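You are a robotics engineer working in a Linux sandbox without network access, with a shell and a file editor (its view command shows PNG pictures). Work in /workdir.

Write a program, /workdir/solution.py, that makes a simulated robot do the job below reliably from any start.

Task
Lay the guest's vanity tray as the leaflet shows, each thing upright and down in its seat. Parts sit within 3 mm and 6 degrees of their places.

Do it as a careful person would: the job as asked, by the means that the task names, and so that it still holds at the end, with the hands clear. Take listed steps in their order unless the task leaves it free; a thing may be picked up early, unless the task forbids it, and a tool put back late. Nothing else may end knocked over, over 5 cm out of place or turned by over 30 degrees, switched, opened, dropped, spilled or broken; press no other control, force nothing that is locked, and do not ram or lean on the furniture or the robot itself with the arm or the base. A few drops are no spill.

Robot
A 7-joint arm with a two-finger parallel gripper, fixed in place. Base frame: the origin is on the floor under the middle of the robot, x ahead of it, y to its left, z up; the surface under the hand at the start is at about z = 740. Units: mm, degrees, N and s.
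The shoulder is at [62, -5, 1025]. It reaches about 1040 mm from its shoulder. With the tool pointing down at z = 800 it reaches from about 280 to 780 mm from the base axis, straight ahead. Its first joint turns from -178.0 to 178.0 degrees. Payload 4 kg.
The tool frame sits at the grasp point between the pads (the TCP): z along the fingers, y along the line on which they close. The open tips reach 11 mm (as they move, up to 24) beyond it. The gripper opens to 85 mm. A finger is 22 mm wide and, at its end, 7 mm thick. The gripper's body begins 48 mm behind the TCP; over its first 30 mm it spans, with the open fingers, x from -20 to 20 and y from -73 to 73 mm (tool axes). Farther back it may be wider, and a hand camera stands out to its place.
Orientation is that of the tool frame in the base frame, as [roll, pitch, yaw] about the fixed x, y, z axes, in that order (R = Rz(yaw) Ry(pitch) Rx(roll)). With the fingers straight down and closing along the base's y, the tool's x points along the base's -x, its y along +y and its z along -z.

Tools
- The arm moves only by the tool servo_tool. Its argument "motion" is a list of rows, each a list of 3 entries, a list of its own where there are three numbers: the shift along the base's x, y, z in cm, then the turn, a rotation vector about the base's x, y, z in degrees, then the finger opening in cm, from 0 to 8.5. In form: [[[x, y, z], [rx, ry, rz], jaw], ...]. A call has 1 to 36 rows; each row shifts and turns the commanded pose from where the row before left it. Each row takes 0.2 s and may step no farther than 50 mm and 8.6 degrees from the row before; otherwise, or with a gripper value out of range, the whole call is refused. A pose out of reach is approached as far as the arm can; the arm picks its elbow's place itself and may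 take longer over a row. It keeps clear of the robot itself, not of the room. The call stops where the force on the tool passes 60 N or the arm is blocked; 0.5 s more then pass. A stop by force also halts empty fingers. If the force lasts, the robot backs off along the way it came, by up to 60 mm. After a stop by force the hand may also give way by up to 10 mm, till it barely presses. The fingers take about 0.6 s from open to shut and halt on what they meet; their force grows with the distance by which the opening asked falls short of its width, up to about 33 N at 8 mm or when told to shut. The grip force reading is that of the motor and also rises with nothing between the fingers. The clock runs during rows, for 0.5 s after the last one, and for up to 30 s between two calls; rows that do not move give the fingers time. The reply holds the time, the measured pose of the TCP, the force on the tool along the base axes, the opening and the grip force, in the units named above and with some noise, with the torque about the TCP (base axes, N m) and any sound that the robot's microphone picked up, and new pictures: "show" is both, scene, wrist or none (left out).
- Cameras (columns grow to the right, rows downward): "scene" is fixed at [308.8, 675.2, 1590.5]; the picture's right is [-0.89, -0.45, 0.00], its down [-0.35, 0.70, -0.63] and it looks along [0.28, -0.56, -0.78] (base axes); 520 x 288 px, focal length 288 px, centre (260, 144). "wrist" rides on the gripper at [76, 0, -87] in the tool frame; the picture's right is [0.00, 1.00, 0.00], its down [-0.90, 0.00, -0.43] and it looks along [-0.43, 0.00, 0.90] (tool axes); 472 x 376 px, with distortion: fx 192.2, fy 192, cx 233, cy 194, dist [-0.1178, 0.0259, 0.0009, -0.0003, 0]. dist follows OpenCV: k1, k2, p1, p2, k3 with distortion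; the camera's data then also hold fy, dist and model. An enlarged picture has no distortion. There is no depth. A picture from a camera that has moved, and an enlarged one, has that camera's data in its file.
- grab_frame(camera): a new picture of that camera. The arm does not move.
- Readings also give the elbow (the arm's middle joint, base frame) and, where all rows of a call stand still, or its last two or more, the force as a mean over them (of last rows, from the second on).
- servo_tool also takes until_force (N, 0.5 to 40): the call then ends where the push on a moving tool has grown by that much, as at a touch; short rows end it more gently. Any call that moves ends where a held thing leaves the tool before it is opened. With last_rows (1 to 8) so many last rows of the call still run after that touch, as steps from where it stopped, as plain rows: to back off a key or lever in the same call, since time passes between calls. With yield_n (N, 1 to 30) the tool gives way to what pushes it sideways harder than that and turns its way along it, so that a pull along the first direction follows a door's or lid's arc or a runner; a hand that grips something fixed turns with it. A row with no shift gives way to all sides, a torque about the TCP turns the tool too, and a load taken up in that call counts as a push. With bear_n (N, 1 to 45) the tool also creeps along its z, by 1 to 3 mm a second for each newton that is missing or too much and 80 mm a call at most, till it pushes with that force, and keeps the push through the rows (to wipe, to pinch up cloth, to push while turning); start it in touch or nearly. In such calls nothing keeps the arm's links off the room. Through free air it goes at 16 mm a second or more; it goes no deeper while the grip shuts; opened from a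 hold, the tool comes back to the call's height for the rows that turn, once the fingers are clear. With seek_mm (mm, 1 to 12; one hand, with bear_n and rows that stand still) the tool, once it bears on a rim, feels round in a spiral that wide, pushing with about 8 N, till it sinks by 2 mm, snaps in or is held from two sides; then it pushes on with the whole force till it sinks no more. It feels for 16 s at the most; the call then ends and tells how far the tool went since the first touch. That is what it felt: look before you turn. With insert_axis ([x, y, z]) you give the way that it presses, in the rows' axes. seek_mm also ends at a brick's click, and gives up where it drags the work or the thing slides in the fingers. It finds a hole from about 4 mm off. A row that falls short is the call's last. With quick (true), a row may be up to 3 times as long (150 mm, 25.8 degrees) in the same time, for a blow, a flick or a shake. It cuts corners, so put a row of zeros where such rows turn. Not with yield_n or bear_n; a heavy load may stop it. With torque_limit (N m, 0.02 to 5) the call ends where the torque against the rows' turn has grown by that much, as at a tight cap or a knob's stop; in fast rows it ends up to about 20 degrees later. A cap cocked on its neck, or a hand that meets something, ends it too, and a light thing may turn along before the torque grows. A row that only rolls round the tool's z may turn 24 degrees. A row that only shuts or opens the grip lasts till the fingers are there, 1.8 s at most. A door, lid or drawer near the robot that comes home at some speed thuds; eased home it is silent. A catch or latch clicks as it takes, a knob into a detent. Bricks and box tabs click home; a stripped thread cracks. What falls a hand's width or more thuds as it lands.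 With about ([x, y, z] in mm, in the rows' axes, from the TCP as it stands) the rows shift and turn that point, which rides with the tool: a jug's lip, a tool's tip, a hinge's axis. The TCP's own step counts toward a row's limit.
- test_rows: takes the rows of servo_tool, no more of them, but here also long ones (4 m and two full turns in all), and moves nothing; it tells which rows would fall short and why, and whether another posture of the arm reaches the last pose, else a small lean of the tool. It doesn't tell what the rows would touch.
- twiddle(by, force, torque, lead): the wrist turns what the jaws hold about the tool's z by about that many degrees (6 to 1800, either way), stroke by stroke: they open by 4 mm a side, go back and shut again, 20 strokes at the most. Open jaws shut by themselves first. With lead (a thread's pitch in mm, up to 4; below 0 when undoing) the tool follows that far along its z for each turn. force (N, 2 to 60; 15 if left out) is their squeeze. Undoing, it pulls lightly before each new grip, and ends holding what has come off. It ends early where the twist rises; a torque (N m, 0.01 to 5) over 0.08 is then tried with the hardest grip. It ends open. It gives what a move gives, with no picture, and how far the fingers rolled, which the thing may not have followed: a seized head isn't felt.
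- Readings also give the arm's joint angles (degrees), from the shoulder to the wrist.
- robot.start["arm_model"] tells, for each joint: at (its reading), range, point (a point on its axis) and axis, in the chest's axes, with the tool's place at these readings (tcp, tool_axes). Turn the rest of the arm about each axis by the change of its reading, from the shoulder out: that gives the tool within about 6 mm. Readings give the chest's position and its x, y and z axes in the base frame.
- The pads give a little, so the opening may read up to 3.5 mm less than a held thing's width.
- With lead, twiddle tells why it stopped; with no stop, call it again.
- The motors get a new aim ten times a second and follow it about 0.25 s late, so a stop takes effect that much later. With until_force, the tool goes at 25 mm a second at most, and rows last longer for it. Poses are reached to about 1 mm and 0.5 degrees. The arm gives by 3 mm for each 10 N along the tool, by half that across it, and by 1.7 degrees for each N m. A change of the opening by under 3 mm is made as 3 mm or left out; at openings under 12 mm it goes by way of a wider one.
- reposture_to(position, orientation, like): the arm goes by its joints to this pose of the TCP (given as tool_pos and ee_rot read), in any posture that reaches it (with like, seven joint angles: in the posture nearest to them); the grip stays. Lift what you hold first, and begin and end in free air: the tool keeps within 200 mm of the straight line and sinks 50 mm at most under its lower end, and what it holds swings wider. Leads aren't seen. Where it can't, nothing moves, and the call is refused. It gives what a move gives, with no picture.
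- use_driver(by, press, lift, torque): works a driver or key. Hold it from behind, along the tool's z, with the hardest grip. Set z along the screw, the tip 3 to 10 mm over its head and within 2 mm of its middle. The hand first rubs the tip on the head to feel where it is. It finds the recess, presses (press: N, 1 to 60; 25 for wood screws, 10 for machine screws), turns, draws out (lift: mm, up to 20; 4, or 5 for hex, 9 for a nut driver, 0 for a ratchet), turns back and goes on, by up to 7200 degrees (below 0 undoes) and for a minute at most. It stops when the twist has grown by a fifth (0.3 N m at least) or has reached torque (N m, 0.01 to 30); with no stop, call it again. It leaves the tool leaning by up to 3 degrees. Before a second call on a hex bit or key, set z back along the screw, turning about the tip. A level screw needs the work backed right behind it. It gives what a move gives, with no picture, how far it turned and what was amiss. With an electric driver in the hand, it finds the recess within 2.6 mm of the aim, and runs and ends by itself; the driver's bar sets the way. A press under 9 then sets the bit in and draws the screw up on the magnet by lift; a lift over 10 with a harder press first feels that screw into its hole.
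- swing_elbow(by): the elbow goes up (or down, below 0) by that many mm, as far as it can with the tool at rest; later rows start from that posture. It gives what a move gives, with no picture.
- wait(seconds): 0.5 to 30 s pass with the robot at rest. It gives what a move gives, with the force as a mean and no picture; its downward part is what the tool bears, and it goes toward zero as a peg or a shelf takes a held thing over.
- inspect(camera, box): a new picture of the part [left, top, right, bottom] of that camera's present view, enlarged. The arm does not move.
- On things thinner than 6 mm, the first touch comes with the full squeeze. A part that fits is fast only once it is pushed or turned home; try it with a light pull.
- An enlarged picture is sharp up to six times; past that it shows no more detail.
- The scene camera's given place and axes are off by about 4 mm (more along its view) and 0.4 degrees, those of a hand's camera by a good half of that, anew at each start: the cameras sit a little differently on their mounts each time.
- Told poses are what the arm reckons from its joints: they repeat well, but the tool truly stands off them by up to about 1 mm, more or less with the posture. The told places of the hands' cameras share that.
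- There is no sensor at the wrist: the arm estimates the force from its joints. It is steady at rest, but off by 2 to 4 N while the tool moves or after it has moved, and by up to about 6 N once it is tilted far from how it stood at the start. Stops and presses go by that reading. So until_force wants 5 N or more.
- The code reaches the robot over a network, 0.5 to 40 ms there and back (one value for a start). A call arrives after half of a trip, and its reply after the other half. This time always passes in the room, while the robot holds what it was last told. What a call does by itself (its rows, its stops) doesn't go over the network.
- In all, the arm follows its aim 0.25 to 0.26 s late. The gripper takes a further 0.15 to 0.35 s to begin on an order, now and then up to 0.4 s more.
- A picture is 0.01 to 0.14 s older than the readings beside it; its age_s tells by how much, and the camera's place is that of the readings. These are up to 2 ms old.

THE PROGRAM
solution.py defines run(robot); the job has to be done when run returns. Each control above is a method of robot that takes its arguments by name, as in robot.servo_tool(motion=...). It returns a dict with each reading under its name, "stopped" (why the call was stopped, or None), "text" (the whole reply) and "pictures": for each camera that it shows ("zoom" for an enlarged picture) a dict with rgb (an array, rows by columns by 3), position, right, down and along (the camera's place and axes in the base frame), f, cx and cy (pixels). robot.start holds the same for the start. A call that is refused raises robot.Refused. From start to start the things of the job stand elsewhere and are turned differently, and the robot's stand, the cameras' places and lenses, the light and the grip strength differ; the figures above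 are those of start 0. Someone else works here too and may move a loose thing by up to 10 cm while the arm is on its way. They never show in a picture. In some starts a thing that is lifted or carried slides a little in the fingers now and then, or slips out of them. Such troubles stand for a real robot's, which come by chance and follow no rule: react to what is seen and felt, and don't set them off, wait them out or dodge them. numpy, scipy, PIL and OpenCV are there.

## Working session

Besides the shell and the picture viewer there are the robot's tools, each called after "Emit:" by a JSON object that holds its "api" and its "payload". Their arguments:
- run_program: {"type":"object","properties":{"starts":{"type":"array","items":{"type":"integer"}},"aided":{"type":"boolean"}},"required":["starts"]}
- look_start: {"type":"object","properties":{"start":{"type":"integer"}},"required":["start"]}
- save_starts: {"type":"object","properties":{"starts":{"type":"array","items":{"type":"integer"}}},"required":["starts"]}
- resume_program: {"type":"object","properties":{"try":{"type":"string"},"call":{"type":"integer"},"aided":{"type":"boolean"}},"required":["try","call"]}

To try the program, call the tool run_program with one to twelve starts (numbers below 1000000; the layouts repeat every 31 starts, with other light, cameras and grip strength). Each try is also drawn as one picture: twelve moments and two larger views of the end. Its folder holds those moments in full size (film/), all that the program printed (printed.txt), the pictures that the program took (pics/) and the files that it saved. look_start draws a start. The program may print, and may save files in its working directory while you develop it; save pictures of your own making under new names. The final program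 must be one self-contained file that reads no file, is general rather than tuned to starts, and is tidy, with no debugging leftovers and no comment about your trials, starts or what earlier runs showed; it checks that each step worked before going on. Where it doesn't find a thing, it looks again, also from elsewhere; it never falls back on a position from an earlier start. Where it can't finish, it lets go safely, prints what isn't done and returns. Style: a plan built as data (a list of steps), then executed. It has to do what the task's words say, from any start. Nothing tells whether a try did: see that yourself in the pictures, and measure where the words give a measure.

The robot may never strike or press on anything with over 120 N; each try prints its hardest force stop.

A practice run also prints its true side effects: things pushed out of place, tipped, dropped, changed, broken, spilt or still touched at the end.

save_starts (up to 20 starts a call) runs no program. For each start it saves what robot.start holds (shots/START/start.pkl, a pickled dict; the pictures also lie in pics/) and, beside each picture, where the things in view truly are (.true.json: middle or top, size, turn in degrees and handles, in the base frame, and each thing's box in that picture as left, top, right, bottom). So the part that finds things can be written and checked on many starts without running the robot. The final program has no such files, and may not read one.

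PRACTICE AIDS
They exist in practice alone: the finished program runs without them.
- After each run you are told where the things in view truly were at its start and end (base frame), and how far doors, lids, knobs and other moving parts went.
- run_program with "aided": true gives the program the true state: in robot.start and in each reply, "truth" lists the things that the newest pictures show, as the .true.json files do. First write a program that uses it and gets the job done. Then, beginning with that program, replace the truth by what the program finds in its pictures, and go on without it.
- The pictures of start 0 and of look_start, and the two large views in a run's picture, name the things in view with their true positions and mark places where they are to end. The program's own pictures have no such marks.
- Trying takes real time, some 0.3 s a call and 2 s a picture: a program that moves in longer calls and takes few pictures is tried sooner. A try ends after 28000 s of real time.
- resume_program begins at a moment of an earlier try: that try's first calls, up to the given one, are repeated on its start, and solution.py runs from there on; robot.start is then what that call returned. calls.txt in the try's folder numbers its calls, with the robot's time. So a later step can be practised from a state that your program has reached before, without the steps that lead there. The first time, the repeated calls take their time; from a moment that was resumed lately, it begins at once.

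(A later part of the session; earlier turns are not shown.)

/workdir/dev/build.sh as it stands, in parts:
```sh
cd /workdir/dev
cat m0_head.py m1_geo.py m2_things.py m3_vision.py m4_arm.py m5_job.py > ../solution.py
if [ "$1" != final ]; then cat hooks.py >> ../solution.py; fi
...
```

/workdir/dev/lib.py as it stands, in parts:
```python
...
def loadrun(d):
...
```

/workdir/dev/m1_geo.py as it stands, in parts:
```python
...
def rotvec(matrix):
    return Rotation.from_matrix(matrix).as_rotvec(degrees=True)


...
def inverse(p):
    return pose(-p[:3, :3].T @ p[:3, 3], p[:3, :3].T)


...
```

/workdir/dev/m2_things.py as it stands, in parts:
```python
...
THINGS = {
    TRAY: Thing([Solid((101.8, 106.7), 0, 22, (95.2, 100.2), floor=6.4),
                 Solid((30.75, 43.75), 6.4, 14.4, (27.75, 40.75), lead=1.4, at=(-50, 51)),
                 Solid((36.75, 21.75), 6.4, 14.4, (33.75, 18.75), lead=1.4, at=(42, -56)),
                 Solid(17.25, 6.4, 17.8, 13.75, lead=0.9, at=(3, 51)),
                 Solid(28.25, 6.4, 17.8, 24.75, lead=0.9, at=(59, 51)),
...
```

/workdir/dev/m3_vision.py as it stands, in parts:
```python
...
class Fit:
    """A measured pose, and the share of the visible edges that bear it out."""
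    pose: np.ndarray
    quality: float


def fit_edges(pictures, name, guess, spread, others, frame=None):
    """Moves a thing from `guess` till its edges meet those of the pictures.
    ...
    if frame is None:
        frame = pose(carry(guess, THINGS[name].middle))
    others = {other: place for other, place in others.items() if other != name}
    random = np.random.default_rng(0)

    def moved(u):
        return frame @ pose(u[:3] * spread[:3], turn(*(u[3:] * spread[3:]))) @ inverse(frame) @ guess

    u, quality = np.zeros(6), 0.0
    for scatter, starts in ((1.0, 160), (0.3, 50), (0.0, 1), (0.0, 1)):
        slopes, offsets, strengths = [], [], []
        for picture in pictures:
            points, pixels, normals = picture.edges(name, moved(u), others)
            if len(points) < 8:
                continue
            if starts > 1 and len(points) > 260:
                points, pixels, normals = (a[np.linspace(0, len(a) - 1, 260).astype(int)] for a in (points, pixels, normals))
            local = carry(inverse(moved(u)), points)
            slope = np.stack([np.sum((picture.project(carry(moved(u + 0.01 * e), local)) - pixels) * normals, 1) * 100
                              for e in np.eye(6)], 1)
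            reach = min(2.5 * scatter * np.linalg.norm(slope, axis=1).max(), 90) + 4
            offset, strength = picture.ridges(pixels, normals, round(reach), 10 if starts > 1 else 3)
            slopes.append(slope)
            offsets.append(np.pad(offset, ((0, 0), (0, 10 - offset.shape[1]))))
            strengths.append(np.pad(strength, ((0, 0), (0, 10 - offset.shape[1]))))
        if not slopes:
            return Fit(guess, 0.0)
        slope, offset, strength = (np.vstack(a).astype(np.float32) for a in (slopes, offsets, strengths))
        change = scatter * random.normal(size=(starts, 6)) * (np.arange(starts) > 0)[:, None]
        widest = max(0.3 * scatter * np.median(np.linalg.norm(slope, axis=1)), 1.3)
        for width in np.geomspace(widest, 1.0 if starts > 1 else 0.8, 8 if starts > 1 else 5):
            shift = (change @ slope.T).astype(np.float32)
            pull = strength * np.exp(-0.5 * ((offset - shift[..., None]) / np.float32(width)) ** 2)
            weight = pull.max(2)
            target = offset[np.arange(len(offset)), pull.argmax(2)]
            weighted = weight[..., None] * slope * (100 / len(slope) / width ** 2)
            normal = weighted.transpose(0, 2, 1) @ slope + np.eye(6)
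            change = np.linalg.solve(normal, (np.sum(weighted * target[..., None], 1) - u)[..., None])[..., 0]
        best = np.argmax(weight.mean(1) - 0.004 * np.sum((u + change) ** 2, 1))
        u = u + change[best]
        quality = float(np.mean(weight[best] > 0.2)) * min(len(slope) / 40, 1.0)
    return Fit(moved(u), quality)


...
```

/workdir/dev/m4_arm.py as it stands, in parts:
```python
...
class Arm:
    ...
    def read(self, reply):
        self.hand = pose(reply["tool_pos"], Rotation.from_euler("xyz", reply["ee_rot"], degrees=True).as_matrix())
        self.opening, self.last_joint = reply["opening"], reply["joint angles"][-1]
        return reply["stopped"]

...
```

View /workdir/v/a.png

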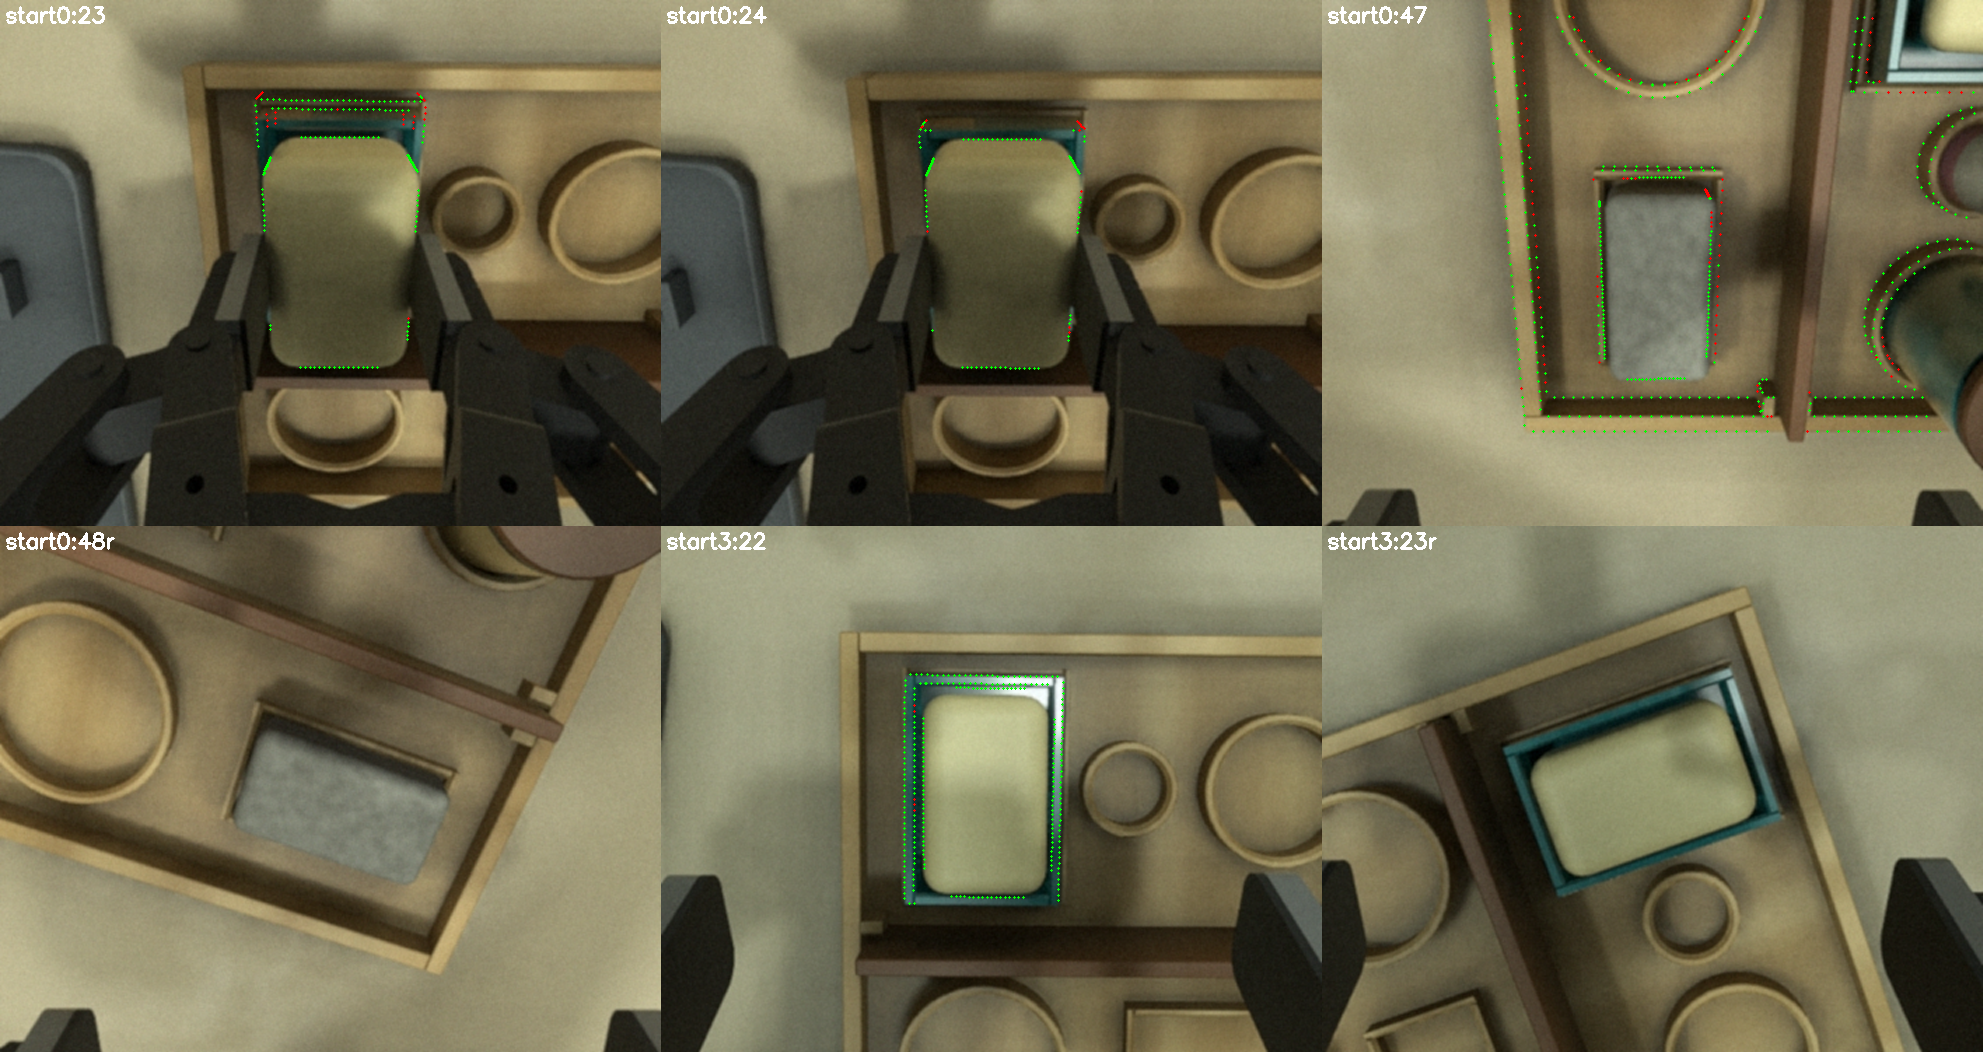

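```bash
cd /workdir/dev; python3 - <<'E'
s=open('m3_vision.py').read()
s=s.replace('''    """A measured pose, and the share of the visible edges that bear it out."""
    pose: np.ndarray
    quality: float
''','''    """A measured pose, the share of the visible edges that bear it out, and how closely they do."""
    pose: np.ndarray
    quality: float = 0.0
    score: float = 0.0
''')
s=s.replace("return Fit(guess, 0.0)","return Fit(guess)").replace("    u, quality = np.zeros(6), 0.0\n","    u = np.zeros(6)\n")
s=s.replace('''        quality = float(np.mean(weight[best] > 0.2)) * min(len(slope) / 40, 1.0)
    return Fit(moved(u), quality)''','''    enough = min(len(slope) / 40, 1.0)
    return Fit(moved(u), enough * float(np.mean(weight[best] > 0.2)), enough * float(np.mean(weight[best])))''')
open('m3_vision.py','w').write(s)
E
cat > t_held.py <<'E'
from lib import *
import sys,os
np.set_printoptions(suppress=True,precision=1,linewidth=220,sign=' ',floatmode='fixed')
R={}
for d in sorted(glob.glob('/workdir/runs/'+sys.argv[1]+'*')):
    d=os.path.basename(d); L=loadrun(d); last=None
    for i,v in enumerate(L):
        if v['held'] is None or not v['fits']: last=None; continue
        n=v['fits'][0][0]
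        if last is not None: continue
        last=1; p=v['P']; g=p.hand@v['held']; out=[]
        for sp in ((1.2,.6,.6,0,0,.3),(3,.6,6,0,0,.3),(5,1,7,1,10,1)):
            f=fit_edges([p],n,g,sp,v['places'],p.hand); h=inverse(p.hand)
            dd=(h@f.pose-v['held'])@np.r_[THINGS[n].middle,1]
            out.append('%.2f/%.2f %s %s'%(f.quality,f.score,dd[:3],rotvec((h@f.pose)[:3,:3]@v['held'][:3,:3].T)[1:2]))
        R.setdefault(n,[]).append('%-8s'%d[9:]+' | '.join(out))
for n in R: print(n); print('\n'.join(R[n]))
E
python3 t_held.py 009
```

```text
divider strip
0       0.80/0.58 [ 0.8  0.2 -0.6] [ 0.0] | 0.88/0.69 [-0.9 -0.1 -9.4] [-0.0] | 0.85/0.70 [-0.7 -0.1 -8.4] [ 0.8]
2       0.95/0.69 [ 0.5 -0.1  0.5] [-0.0] | 0.90/0.75 [ -1.3  -0.5 -10.6] [-0.0] | 0.91/0.75 [ 0.0 -0.5 -5.6] [ 4.7]
3       0.93/0.60 [-0.3  0.1 -0.1] [ 0.0] | 0.90/0.72 [-2.5  0.1 -9.6] [ 0.0] | 0.90/0.73 [-1.9  0.1 -6.5] [ 2.9]
4       0.96/0.65 [ 1.3 -0.6  0.4] [ 0.0] | 0.84/0.73 [-1.0 -0.2 -9.6] [ 0.0] | 0.87/0.72 [-0.4 -0.3 -6.4] [ 2.8]
5       0.93/0.61 [ 0.4  0.5 -1.3] [ 0.0] | 0.93/0.76 [-1.3  0.4 -7.9] [ 0.0] | 0.90/0.73 [-1.1  0.3 -6.5] [ 1.4]
6       0.93/0.54 [-0.6  1.3 -1.4] [ 0.0] | 0.83/0.68 [-2.3  1.1 -8.6] [-0.0] | 0.85/0.69 [-1.8  1.2 -5.9] [ 2.5]
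7       0.94/0.69 [ 0.9  0.7  0.4] [-0.0] | 0.81/0.72 [-1.4  0.9 -9.3] [-0.0] | 0.89/0.74 [-0.6  0.9 -5.8] [ 3.3]
8       0.94/0.66 [ 0.2  1.0 -0.7] [ 0.0] | 0.86/0.73 [-0.9  1.0 -6.6] [ 0.0] | 0.84/0.72 [-0.6  1.0 -4.7] [ 2.0]
soap rest
0       0.68/0.39 [-0.0  0.0  0.0] [ 0.0] | 0.68/0.39 [-0.0  0.0  0.0] [ 0.0] | 0.69/0.40 [-0.1 -0.0  0.1] [-0.2]
2       0.78/0.49 [ 0.4  1.4  1.9] [ 0.0] | 0.78/0.49 [ 0.1  1.3  2.3] [ 0.0] | 0.81/0.55 [-0.7  0.9  3.5] [-1.0]
3       0.75/0.45 [-0.0  1.2 -0.5] [-0.0] | 0.75/0.45 [-0.0  1.2 -0.6] [ 0.0] | 0.77/0.48 [-0.1  1.2 -0.3] [-0.4]
4       0.80/0.47 [-0.3  0.3 -0.1] [-0.0] | 0.81/0.47 [-0.3  0.3 -0.1] [-0.0] | 0.82/0.48 [-0.4  0.3  0.0] [-0.3]
5       0.81/0.54 [ 0.9 -0.1 -0.4] [ 0.0] | 0.81/0.54 [ 1.0 -0.1 -0.4] [ 0.0] | 0.80/0.56 [ 0.8 -0.1 -0.1] [-0.5]
6       0.74/0.42 [-0.5  0.7 -0.1] [ 0.0] | 0.74/0.43 [-0.5  0.7 -0.1] [ 0.0] | 0.79/0.43 [-0.6  0.8  0.2] [-0.3]
7       0.83/0.57 [-0.0  0.8 -0.9] [ 0.0] | 0.83/0.58 [ 0.0  0.8 -0.9] [ 0.0] | 0.85/0.60 [-0.1  0.9 -0.7] [-0.4]
8       0.81/0.58 [-0.1  0.1  0.0] [-0.0] | 0.81/0.59 [-0.1  0.1  0.0] [ 0.0] | 0.81/0.59 [-0.2  0.2  0.1] [-0.2]
guest soap
0       0.95/0.72 [-0.2  0.0 -0.3] [ 0.0] | 0.94/0.72 [-0.2  0.0 -0.3] [ 0.0] | 0.93/0.73 [-0.2  0.0 -0.6] [ 1.0]
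2       0.96/0.80 [ 0.2  1.0 -0.4] [-0.0] | 0.95/0.80 [ 0.1  1.0 -0.4] [-0.0] | 0.96/0.81 [ 0.1  1.0 -0.5] [ 0.2]
3       0.90/0.71 [ 1.1  0.6 -0.2] [-0.0] | 0.90/0.71 [ 1.1  0.6 -0.2] [-0.0] | 0.92/0.71 [ 1.7  0.8 -0.3] [-3.1]
4       0.90/0.75 [-0.0 -0.3 -0.1] [ 0.0] | 0.90/0.75 [ 0.0 -0.3 -0.1] [-0.0] | 0.91/0.75 [ 0.1 -0.3 -0.3] [ 0.7]
5       0.97/0.75 [-0.0 -0.2  0.0] [-0.0] | 0.97/0.75 [-0.0 -0.2  0.0] [ 0.0] | 0.97/0.75 [-0.0 -0.2 -0.1] [ 0.4]
6       0.89/0.67 [ 0.3  0.1 -0.1] [ 0.0] | 0.89/0.67 [ 0.3  0.1 -0.1] [ 0.0] | 0.89/0.68 [ 0.3  0.0 -0.3] [ 0.5]
7       0.80/0.68 [ 0.1  0.2  0.3] [-0.0] | 0.82/0.68 [-0.0  0.2  0.4] [ 0.0] | 0.86/0.60 [ 2.0  1.1 -4.2] [-2.0]
8       0.93/0.81 [ 0.0  0.3 -0.2] [-0.0] | 0.93/0.81 [ 0.0  0.3 -0.2] [ 0.0] | 0.92/0.81 [ 0.0  0.4 -0.2] [-0.0]
lotion miniature
0       0.71/0.38 [-0.7  0.7 -0.0] [-0.0] | 0.64/0.39 [ 0.3  0.6 -2.1] [-0.0] | 0.76/0.48 [-1.2  0.6  0.7] [ 0.8]
2       0.69/0.41 [ 0.8  0.3  0.3] [ 0.0] | 0.70/0.41 [ 0.3  0.3  0.9] [ 0.0] | 0.79/0.51 [ 0.2  0.0  0.7] [-0.5]
3       0.69/0.42 [-1.2 -0.3 -0.2] [-0.0] | 0.68/0.42 [-1.2 -0.3 -0.2] [-0.0] | 0.74/0.44 [-1.4 -0.3  0.1] [ 0.4]
4       0.70/0.42 [-0.3 -0.1 -0.2] [-0.0] | 0.71/0.42 [-0.3 -0.1 -0.2] [-0.0] | 0.72/0.45 [-0.4  0.0 -0.2] [ 0.3]
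5       0.75/0.49 [-0.4 -0.5  0.4] [ 0.0] | 0.75/0.49 [-0.5 -0.5  0.5] [ 0.0] | 0.75/0.52 [-0.3 -0.5  0.3] [-0.2]
6       0.65/0.36 [-0.9  0.1 -0.2] [ 0.0] | 0.64/0.36 [-0.9  0.1 -0.3] [ 0.0] | 0.74/0.51 [-0.6  0.2 -0.6] [ 0.1]
7       0.61/0.39 [-0.5  0.4 -0.1] [-0.0] | 0.60/0.39 [-0.5  0.4 -0.2] [-0.0] | 0.81/0.57 [-0.4  0.9 -0.2] [-0.4]
8       0.72/0.42 [ 0.4  0.7  0.1] [-0.0] | 0.72/0.42 [ 0.4  0.7  0.0] [ 0.0] | 0.75/0.47 [ 0.6  0.6 -0.2] [-0.3]
cotton jar
0       0.78/0.49 [-0.3  0.2 -0.2] [ 0.0] | 0.78/0.49 [-0.3  0.2 -0.2] [-0.0] | 0.79/0.50 [-0.2  0.1 -0.3] [ 0.1]
2       0.81/0.53 [-1.0  0.5  0.0] [-0.0] | 0.82/0.53 [-1.1  0.5  0.1] [-0.0] | 0.85/0.61 [-1.1  0.5 -0.0] [-0.3]
3       0.77/0.48 [-0.5  1.0 -1.2] [-0.0] | 0.77/0.48 [-0.4  1.0 -1.3] [ 0.0] | 0.78/0.50 [-0.3  1.0 -1.3] [ 0.2]
4       0.76/0.52 [ 1.0 -0.7 -0.4] [ 0.0] | 0.77/0.52 [ 1.0 -0.7 -0.5] [ 0.0] | 0.76/0.52 [ 1.0 -0.7 -0.5] [-0.1]
5       0.76/0.51 [ 0.0 -0.1 -0.4] [ 0.0] | 0.77/0.51 [ 0.1 -0.1 -0.5] [ 0.0] | 0.75/0.53 [ 0.0 -0.0 -0.4] [-0.0]
6       0.79/0.51 [ 0.5  0.3 -0.3] [-0.0] | 0.80/0.50 [ 0.5  0.3 -0.3] [-0.0] | 0.79/0.53 [ 0.7  0.2 -0.3] [ 0.3]
7       0.86/0.57 [-1.5  0.2 -0.3] [-0.0] | 0.86/0.57 [-1.5  0.2 -0.3] [-0.0] | 0.87/0.62 [-1.4  0.1 -0.3] [ 0.1]
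8       0.81/0.57 [ 0.6  0.8 -0.4] [ 0.0] | 0.81/0.57 [ 0.6  0.8 -0.5] [-0.0] | 0.82/0.58 [ 0.5  0.8 -0.4] [-0.2]
jar stopper
0       0.78/0.43 [ 1.0  0.1  0.0] [-0.0] | 0.79/0.43 [ 1.0  0.1 -0.0] [ 0.0] | 0.79/0.45 [ 0.7  0.2  0.4] [-0.7]
2       0.82/0.49 [ 0.3  0.6 -0.4] [ 0.0] | 0.82/0.49 [ 0.4  0.6 -0.5] [ 0.0] | 0.80/0.51 [ 0.2  0.6 -0.3] [-1.2]
3       0.78/0.45 [-0.0  0.1 -0.0] [ 0.0] | 0.78/0.45 [-0.0  0.1 -0.0] [-0.0] | 0.79/0.49 [-0.3  0.1  0.5] [-1.0]
4       0.80/0.44 [ 1.1 -0.2 -0.5] [ 0.0] | 0.80/0.44 [ 1.2 -0.2 -0.6] [ 0.0] | 0.91/0.53 [ 1.8 -0.1 -3.5] [-7.7]
5       0.72/0.40 [ 0.2  0.2  0.1] [ 0.0] | 0.74/0.40 [ 0.1  0.2  0.2] [-0.0] | 0.77/0.50 [-0.1  0.1 -0.4] [-6.1]
6       0.80/0.49 [ 1.4 -0.2 -0.4] [-0.0] | 0.79/0.49 [ 1.4 -0.2 -0.5] [-0.0] | 0.80/0.52 [ 1.2 -0.3 -0.0] [-1.0]
7       0.75/0.46 [ 0.6  0.3  0.2] [ 0.0] | 0.73/0.46 [ 0.6  0.3  0.2] [ 0.0] | 0.79/0.50 [ 0.6  0.3  1.7] [ 5.8]
8       0.77/0.46 [ 0.9 -0.3 -0.6] [ 0.0] | 0.80/0.46 [ 1.0 -0.3 -0.8] [-0.0] | 0.73/0.52 [ 1.2 -0.3 -2.3] [-5.2]
pumice stone
0       0.69/0.50 [ 1.7  0.6 -1.1] [-0.0] | 0.71/0.50 [ 1.8  0.6 -1.2] [ 0.0] | 0.68/0.49 [ 1.9  0.6 -1.5] [ 0.7]
2       0.95/0.64 [-0.6 -0.5 -1.5] [-0.0] | 0.94/0.64 [-0.5 -0.5 -1.7] [ 0.0] | 0.93/0.68 [-0.2 -0.4 -2.4] [ 1.7]
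3       0.79/0.54 [-1.8 -0.4 -0.7] [-0.0] | 0.80/0.55 [-1.7 -0.4 -0.7] [-0.0] | 0.79/0.56 [-1.3 -0.4 -1.6] [ 1.8]
4       0.76/0.51 [ 0.1 -0.2 -0.8] [ 0.0] | 0.75/0.50 [ 0.2 -0.2 -0.9] [ 0.0] | 0.76/0.51 [ 0.2 -0.2 -1.1] [ 0.4]
5       0.84/0.53 [ 0.9  0.2 -1.3] [-0.0] | 0.82/0.54 [ 1.1  0.1 -1.5] [-0.0] | 0.84/0.56 [ 1.0  0.2 -1.7] [ 1.3]
6       0.68/0.41 [-1.0 -0.4 -1.8] [-0.0] | 0.66/0.42 [-0.7 -0.3 -2.2] [-0.0] | 0.71/0.44 [-0.7 -0.4 -2.6] [ 1.2]
7       0.81/0.58 [ 0.0 -0.2 -1.3] [ 0.0] | 0.80/0.58 [ 0.4 -0.2 -2.9] [-0.0] | 0.88/0.63 [ 0.3 -0.2 -2.2] [ 1.7]
8       0.83/0.59 [ 1.5  1.1 -1.2] [ 0.0] | 0.83/0.58 [ 1.5  1.1 -1.3] [-0.0] | 0.87/0.63 [ 1.8  1.2 -2.1] [ 1.9]
rinsing cup
0       0.72/0.48 [ 0.4  0.5  0.0] [-0.0] | 0.72/0.48 [ 0.4  0.5  0.0] [-0.0] | 0.71/0.50 [ 0.3  0.3  0.0] [-0.1]
2       0.79/0.52 [-0.7  0.3 -0.6] [ 0.0] | 0.79/0.52 [-0.7  0.3 -0.7] [ 0.0] | 0.91/0.70 [-0.6  0.1 -0.9] [-0.1]
3       0.63/0.38 [-0.0  0.1 -0.6] [-0.0] | 0.62/0.38 [ 0.1  0.1 -0.7] [ 0.0] | 0.65/0.42 [-0.1 -0.1 -0.6] [-0.2]
4       0.79/0.59 [ 0.2 -0.1 -0.3] [-0.0] | 0.79/0.59 [ 0.2 -0.1 -0.4] [-0.0] | 0.80/0.59 [ 0.2 -0.1 -0.4] [-0.1]
5       0.81/0.60 [ 0.3 -0.0 -0.5] [-0.0] | 0.81/0.60 [ 0.3 -0.0 -0.6] [ 0.0] | 0.80/0.61 [ 0.2 -0.0 -0.6] [-0.2]
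6       0.80/0.57 [ 0.8  0.2 -0.6] [ 0.0] | 0.80/0.57 [ 0.9  0.2 -0.7] [ 0.0] | 0.81/0.59 [ 0.9  0.1 -0.7] [-0.1]
7       0.82/0.59 [ 0.0  0.1 -0.8] [-0.0] | 0.82/0.59 [ 0.1  0.1 -0.9] [-0.0] | 0.88/0.70 [-0.4  0.0 -0.7] [-0.7]
8       0.83/0.60 [ 0.5  0.3 -0.5] [-0.0] | 0.83/0.60 [ 0.5  0.3 -0.6] [ 0.0] | 0.82/0.61 [ 0.4  0.3 -0.6] [-0.2]
```

```bash
cd /workdir; ls; ls dev runs; wc -l dev/*.py; cat dev/build.sh; cat dev/m0_head.py dev/m1_geo.py dev/m2_things.py
```

```text
__pycache__
dev
ev.sh
mont.py
pics
runs
shots
solution.py
start0
v
dev:
base0.py
build.sh
cal2.py
cal_parts.py
cal_tray.py
calib.py
col.pkl
colstat.py
geo.py
hooks.py
lib.py
m0_head.py
m1_geo.py
m2_things.py
m3_vision.py
m4_arm.py
m5_job.py
rect.py
show.py
t1.py
t_col.py
t_col2.py
t_held.py
t_hover.py
t_leaf.py
t_plan.py
t_rest.py
t_tone.py
t_wide.py

runs:
002_start1
003_start0
004_start0
005_start12
006_start1
006_start13
006_start14
006_start15
006_start17
006_start18
006_start19
006_start3
006_start4
006_start6
006_start8
006_start9
007_start0
007_start1
008_start0
009_start0
009_start2
009_start3
009_start4
009_start5
009_start6
009_start7
009_start8
   33 dev/base0.py
   33 dev/cal2.py
   29 dev/cal_parts.py
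   21 dev/cal_tray.py
   81 dev/calib.py
   60 dev/colstat.py
  147 dev/geo.py
   75 dev/hooks.py
   30 dev/lib.py
   22 dev/m0_head.py
  174 dev/m1_geo.py
  117 dev/m2_things.py
  358 dev/m3_vision.py
   99 dev/m4_arm.py
  320 dev/m5_job.py
   14 dev/rect.py
   14 dev/show.py
    7 dev/t1.py
    9 dev/t_col.py
    6 dev/t_col2.py
   17 dev/t_held.py
   19 dev/t_hover.py
   11 dev/t_leaf.py
   14 dev/t_plan.py
    9 dev/t_rest.py
   12 dev/t_tone.py
   18 dev/t_wide.py
 1749 total
cd /workdir/dev
cat m0_head.py m1_geo.py m2_things.py m3_vision.py m4_arm.py m5_job.py > ../solution.py
if [ "$1" != final ]; then cat hooks.py >> ../solution.py; fi
python3 -m py_compile ../solution.py && wc -l ../solution.py
"""Lays the guest's vanity tray in the order of its leaflet.

Things are found by colour and outline, then measured by fitting their edges. Each part is measured
again in the fingers, in one picture with its seat, lowered under a force guard, and checked after it
is let go. Units are mm, degrees and N; a pose is a 4 x 4 matrix in the base frame.
"""
from dataclasses import dataclass
from functools import cached_property

import cv2
import numpy as np
from scipy.optimize import least_squares
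from scipy.spatial.transform import Rotation

UP = np.array([0.0, 0.0, 1.0])
TABLE_Z = 740.0


class Mishap(Exception):
    """A step did not go as planned."""


# ---------------------------------------------------------------- geometry

def unit(v):
    return v / np.maximum(np.linalg.norm(v, axis=-1, keepdims=True), 1e-9)


def turn(*rotvec):
    return Rotation.from_rotvec(rotvec, degrees=True).as_matrix()


def rotvec(matrix):
    return Rotation.from_matrix(matrix).as_rotvec(degrees=True)


def pose(place=(0, 0, 0), axes=None):
    out = np.eye(4)
    out[:3, 3] = place
    if axes is not None:
        out[:3, :3] = axes
    return out


def flat(x, y, z, yaw=0.0):
    return pose((x, y, z), turn(0, 0, yaw))


def inverse(p):
    return pose(-p[:3, :3].T @ p[:3, 3], p[:3, :3].T)


def carry(p, points):
    return np.asarray(points, float) @ p[:3, :3].T + p[:3, 3]


def shifted(p, by):
    return pose(p[:3, 3] + by, p[:3, :3])


def yaw_of(p):
    return np.degrees(np.arctan2(p[1, 0], p[0, 0]))


def tilt_of(p):
    return np.degrees(np.arccos(np.clip(p[2, 2], -1, 1)))


def wrap(angle, period=360.0):
    return (angle + period / 2) % period - period / 2


class Solid:
    """An upright prism. An outline is a radius or a pair of half sides.

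    A hole goes down to `floor`, and its mouth is chamfered down by `lead`.
    """

    def __init__(self, outline, z0, z1, hole=None, floor=None, lead=0.0, at=(0, 0), rounding=0.0):
        self.outline, self.z0, self.z1, self.rounding = outline, z0, z1, rounding
        self.hole, self.floor, self.lead = hole, z0 if floor is None else floor, lead
        self.at = np.array([at[0], at[1], 0.0])

    @staticmethod
    def ring(outline, step):
        """Points along an outline and their outward normals."""
        if np.isscalar(outline):
            count = 4 * int(np.ceil(1.6 * outline / step))
            angle = (np.arange(count) + 0.5) * 2 * np.pi / count
            normal = np.stack([np.cos(angle), np.sin(angle), 0 * angle], 1)
            return outline * normal, normal
        points, normals = [], []
        for axis in (0, 1):
            count = int(np.ceil(2 * outline[1 - axis] / step))
            for side in (-1, 1):
                p, n = np.zeros((count, 3)), np.zeros((count, 3))
                p[:, 1 - axis] = ((2 * np.arange(count) + 1) / count - 1) * max(outline[1 - axis] - 1, 0.5)
                p[:, axis], n[:, axis] = side * outline[axis], side
                points.append(p)
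                normals.append(n)
        return np.vstack(points), np.vstack(normals)

    def edges(self, eye, step):
        """Points on edges and contours as seen from eye, their tangents, and points just off them."""
        eye = eye - self.at
        r = self.rounding
        points, normals = self.ring(np.subtract(self.outline, r), step)
        found = [(points + z * UP, normals, np.tile(cap, (len(points), 1)))
                 for z, cap in ((self.z1 - r, UP), (self.z0 + r, -UP))]
        heights = np.linspace(self.z0 + r, self.z1 - r, int((self.z1 - self.z0) / step) + 2)[1:-1, None] * UP
        core = np.subtract(self.outline, r)
        if np.isscalar(core):
            bearing = np.arctan2(eye[1], eye[0])
            spread = np.arccos(min(self.outline / max(np.hypot(eye[0], eye[1]), 1e-6), 1.0))
            for side in (-1, 1):
                a = bearing + side * spread
                faces = [np.array([np.cos(a + d), np.sin(a + d), 0]) for d in (0, -0.3, 0.3)]
                found.append((core * faces[0] + heights, *(np.tile(f, (len(heights), 1)) for f in faces[1:])))
        else:
            for sx, sy in ((1, 1), (1, -1), (-1, 1), (-1, -1)):
                faces = ([sx, 0.0, 0], [0, sy, 0.0])
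                found.append(([sx * core[0], sy * core[1], 0] + heights, *(np.tile(f, (len(heights), 1)) for f in faces)))
        points, first, second = (np.vstack(column) for column in zip(*found))
        tangent, outward = unit(np.cross(first, second)), unit(first + second)
        sight = unit(eye - points)
        contour = np.sum(first * sight, 1) * np.sum(second * sight, 1) < 0
        across = unit(np.cross(tangent, sight))
        across *= np.sign(np.sum(across * outward, 1, keepdims=True))
        outward = np.where(contour[:, None], across, outward)
        keep = contour | (r < 2)
        points = points + r * outward
        probes = np.where(keep[:, None], points + 0.3 * outward, [0, 0, (self.z0 + self.z1) / 2])
        if self.hole is not None:
            ring, normals = self.ring(self.hole, step)
            along = np.cross(normals, UP)
            points = np.vstack([points, ring + (self.z1 - self.lead) * UP, ring + self.floor * UP])
            probes = np.vstack([probes, ring + (self.z1 + 0.3) * UP, ring - 0.3 * normals + (self.floor + 0.3) * UP])
            tangent = np.vstack([tangent, along, along])
        return points + self.at, tangent, probes + self.at

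    @staticmethod
    def span(outline, origin, rays):
        """Where rays enter and leave an endless prism."""
        if np.isscalar(outline):
            a = np.maximum(np.sum(rays[:, :2] ** 2, 1), 1e-9)
            b = rays[:, :2] @ origin[:2]
            square = b * b - a * (origin[:2] @ origin[:2] - outline ** 2)
            root = np.sqrt(np.maximum(square, 0))
            return (-b - root) / a, (-b + root) / a
        low = (-np.array(outline) - origin[:2]) / rays[:, :2]
        high = (np.array(outline) - origin[:2]) / rays[:, :2]
        return np.minimum(low, high).max(1), np.maximum(low, high).min(1)

    def hides(self, eye, points, grow=0.0):
        """Which points lie behind this solid, grown by `grow`, as seen from eye."""
        rays = points - eye
        rays = np.where(np.abs(rays) < 1e-6, 1e-6, rays)
        origin = eye - self.at
        low, high = (self.z0 - grow - origin[2]) / rays[:, 2], (self.z1 + grow - origin[2]) / rays[:, 2]
        enter, leave = self.span(np.add(self.outline, grow), origin, rays)
        enter = np.maximum(np.maximum(enter, np.minimum(low, high)), 0)
        leave = np.minimum(np.minimum(leave, np.maximum(low, high)), 1)
        hidden = leave > enter
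        if self.hole is not None:
            hole_in, hole_out = self.span(np.subtract(self.hole, grow), origin, rays)
            lowest = origin[2] + np.minimum(enter * rays[:, 2], leave * rays[:, 2])
            hidden &= (hole_in > enter) | (hole_out < leave) | (lowest < self.floor - 0.01)
        return hidden

    def distance(self, points):
        """How far points are from this solid; below 0 inside it."""
        p = points - self.at

        def beyond(outline):
            if np.isscalar(outline):
                return np.hypot(p[:, 0], p[:, 1]) - outline
            return joined(np.abs(p[:, 0]) - outline[0], np.abs(p[:, 1]) - outline[1])

        def joined(a, b):
            return np.hypot(np.maximum(a, 0), np.maximum(b, 0)) + np.minimum(np.maximum(a, b), 0)

        gap = joined(beyond(self.outline), np.maximum(p[:, 2] - self.z1, self.z0 - p[:, 2]))
        if self.hole is not None:
            gap = np.maximum(gap, -np.maximum(beyond(self.hole), self.floor - p[:, 2]))
        return gap

    @cached_property
    def hull(self):
        """Points round the foot, the waist and the top."""
        ring = self.ring(self.outline, max(np.max(self.outline) / 10, 7))[0]
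        if not np.isscalar(self.outline):
            corners = np.array([[1, 1, 0], [1, -1, 0], [-1, 1, 0], [-1, -1, 0]])
            ring = np.vstack([ring, corners * [*np.subtract(self.outline, 0.3 * self.rounding), 0]])
        return np.vstack([ring + self.at + z * UP for z in np.linspace(self.z0, self.z1, 3)])


# ---------------------------------------------------------------- the things and the plan

@dataclass
class Thing:
    """A shape with its origin in the middle of its foot."""
    solids: list
    colours: dict       # how much each colour speaks for it
    period: float       # the turn about its own z after which it is the same; 0 if it is round
    ways: tuple = ()    # rotation vectors of the ways in which it can lie other than upright

    @cached_property
    def hull(self):
        return np.vstack([solid.hull for solid in self.solids])

    @cached_property
    def height(self):
        return self.hull[:, 2].max()

    @cached_property
    def middle(self):
        return self.height / 2 * UP

    @cached_property
    def radius(self):
        return np.linalg.norm(self.hull - self.middle, axis=1).max()

    def resting(self, x, y, z, axes):
        """Its pose with these axes, its middle over (x, y) and its lowest point at z."""
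        middle = axes @ self.middle
        return pose((x - middle[0], y - middle[1], z - (self.hull @ axes[2]).min()), axes)


TRAY, LEAFLET = "vanity tray", "leaflet"
THINGS = {
    TRAY: Thing([Solid((101.8, 106.7), 0, 22, (95.2, 100.2), floor=6.4),
                 Solid((30.75, 43.75), 6.4, 14.4, (27.75, 40.75), lead=1.4, at=(-50, 51)),
                 Solid((36.75, 21.75), 6.4, 14.4, (33.75, 18.75), lead=1.4, at=(42, -56)),
                 Solid(17.25, 6.4, 17.8, 13.75, lead=0.9, at=(3, 51)),
                 Solid(28.25, 6.4, 17.8, 24.75, lead=0.9, at=(59, 51)),
                 Solid(32.25, 6.4, 17.8, 28.75, lead=0.9, at=(-50, -56)),
                 *[Solid((4, 2.7), 6.4, 22, at=(x, y)) for x in (-91, 91) for y in (-0.75, -13.25)]],
                {"wood": 1, "yellow": 0}, 360),
    LEAFLET: Thing([Solid((210, 1.5), 0, 300)], {"paper": 1, "pale": -0.3, "table": -0.5, "wood": 0, "yellow": 0, "teal": 0}, 360),
    "divider strip": Thing([Solid((93.7, 2.7), 0, 35.8)], {"brown": 1}, 180, ((90, 0, 0),)),
    "soap rest": Thing([Solid((27.1, 40.1), 0, 23.5, (23.7, 37.3), floor=3)], {"teal": 1, "pale": 0, "paper": 0.3, "slate": -0.5},
                       180, ((90, 0, 0), (0, 90, 0), (180, 0, 0))),
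    "guest soap": Thing([Solid((21, 34), 0, 32, rounding=7.5)], {"yellow": 1}, 180, ((0, 90, 0), (90, 0, 0))),
    "lotion miniature": Thing([Solid(13.1, 0, 63.6, rounding=0.8), Solid(9.5, 65, 81.6, rounding=0.8)],
                              {"pink": 2, "pale": 0.4, "paper": 0.6}, 0, ((90, 0, 0),)),
    "cotton jar": Thing([Solid(23.9, 0, 71.7, 20.5, floor=6, lead=1)], {"teal": 1, "yellow": -0.2, "black": 0}, 0, ((90, 0, 0), (180, 0, 0))),
    "jar stopper": Thing([Solid(19.8, 0, 8), Solid(24.4, 8, 14.4, rounding=1.2), Solid(8.1, 14.4, 29.5, rounding=2)],
                         {"brown": 1}, 0, ((135, 0, 0), (60, 0, 0))),
    "pumice stone": Thing([Solid((33.1, 17.8), 0, 28.1, rounding=6.1)], {"pale": 1, "paper": 1}, 180, ((90, 0, 0), (0, 90, 0))),
    "rinsing cup": Thing([Solid(28, 0, 84.6, 24.5, floor=6, lead=1)], {"pale": 1, "paper": 1, "black": 0}, 0, ((90, 0, 0), (180, 0, 0))),
}


@dataclass
class Step:
    """One picture of the leaflet."""
    part: str
    base: str       # what it is put into
    seat: tuple     # where its foot comes to stand, in the base's frame
    depth: float    # how far the seat's rim stands above that
    across: float   # the direction in the part's frame along which the fingers close
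    width: float    # the part's width there
    tips: float     # how far above its foot the finger tips end


PLAN = [
    Step("divider strip", TRAY, (0, -7, 6), depth=16, across=90, width=6, tips=15),
    Step("soap rest", TRAY, (-50, 51, 6), depth=8.5, across=0, width=54, tips=14),
    Step("guest soap", "soap rest", (0, 0, 4), depth=20, across=0, width=42, tips=18.5),
    Step("lotion miniature", TRAY, (3, 51, 6), depth=12, across=0, width=26, tips=42),
    Step("cotton jar", TRAY, (59, 51, 6), depth=12, across=0, width=48, tips=45),
    Step("jar stopper", "cotton jar", (0, 0, 64), depth=8, across=0, width=16, tips=16),
    Step("pumice stone", TRAY, (42, -56, 6), depth=8.5, across=90, width=36, tips=11.5),
    Step("rinsing cup", TRAY, (-50, -56, 6), depth=12, across=0, width=56, tips=57),
]


# ---------------------------------------------------------------- the hand's shape

def tip_reach(opening):
    """How far the finger tips reach beyond the TCP."""
    return np.sqrt(57.15 ** 2 - (opening / 2 - 5.5) ** 2) - 32.9


def hand_solids(opening):
    """What the hand hides from its camera, in the tool frame."""
    tip, half = tip_reach(opening), opening / 2
    solids = [Solid((30, 75), -100, -62)]
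    for side in (-1, 1):
        solids += [Solid((11, 4), tip - 45, tip, at=(0, side * (half + 4))),
                   Solid((12, 5), tip - 45, tip - 17, at=(0, side * (half + 12))),
                   Solid((19, 14), -70, tip - 39, at=(0, side * (half + 15))),
                   Solid((19, 35), -70, tip - 52, at=(0, side * (min(half, 13) + 35)))]
    return solids


def hand_points(opening):
    """Points on the hand's skin in the tool frame, and the room that each should be given."""
    tip, half = tip_reach(opening), opening / 2
    found = []
    for back, thickness, wide, room in ((0, 7.5, 11, 1), (9, 7.5, 11, 1), (18, 12, 11, 2), (28, 15, 12, 3),
                                        (38, 24, 19, 4), (50, 30, 20, 5)):
        found += [(x, side * (half + out), tip - back, room)
                  for x in (-wide, 0, wide) for side in (-1, 1) for out in (0, thickness / 2, thickness)]
    found += [(x, y, -48, 6) for x in (-20, 0, 20) for y in np.linspace(-73, 73, 11)]
    found += [(x, y, z, 8) for x in (-80, -60, -40, 40, 60, 78, 95) for y in (-18, 0, 18) for z in (-72, -110)]
    found += [(x, y, -150, 10) for x in (60, 85) for y in (-45, 0, 45)]
    found += [(47 * np.cos(a), 47 * np.sin(a), z, 10)
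              for a in np.arange(12) * np.pi / 6 for z in (-75, -120, -170, -230, -310)]
    found = np.array(found)
    return found[:, :3], found[:, 3]
```

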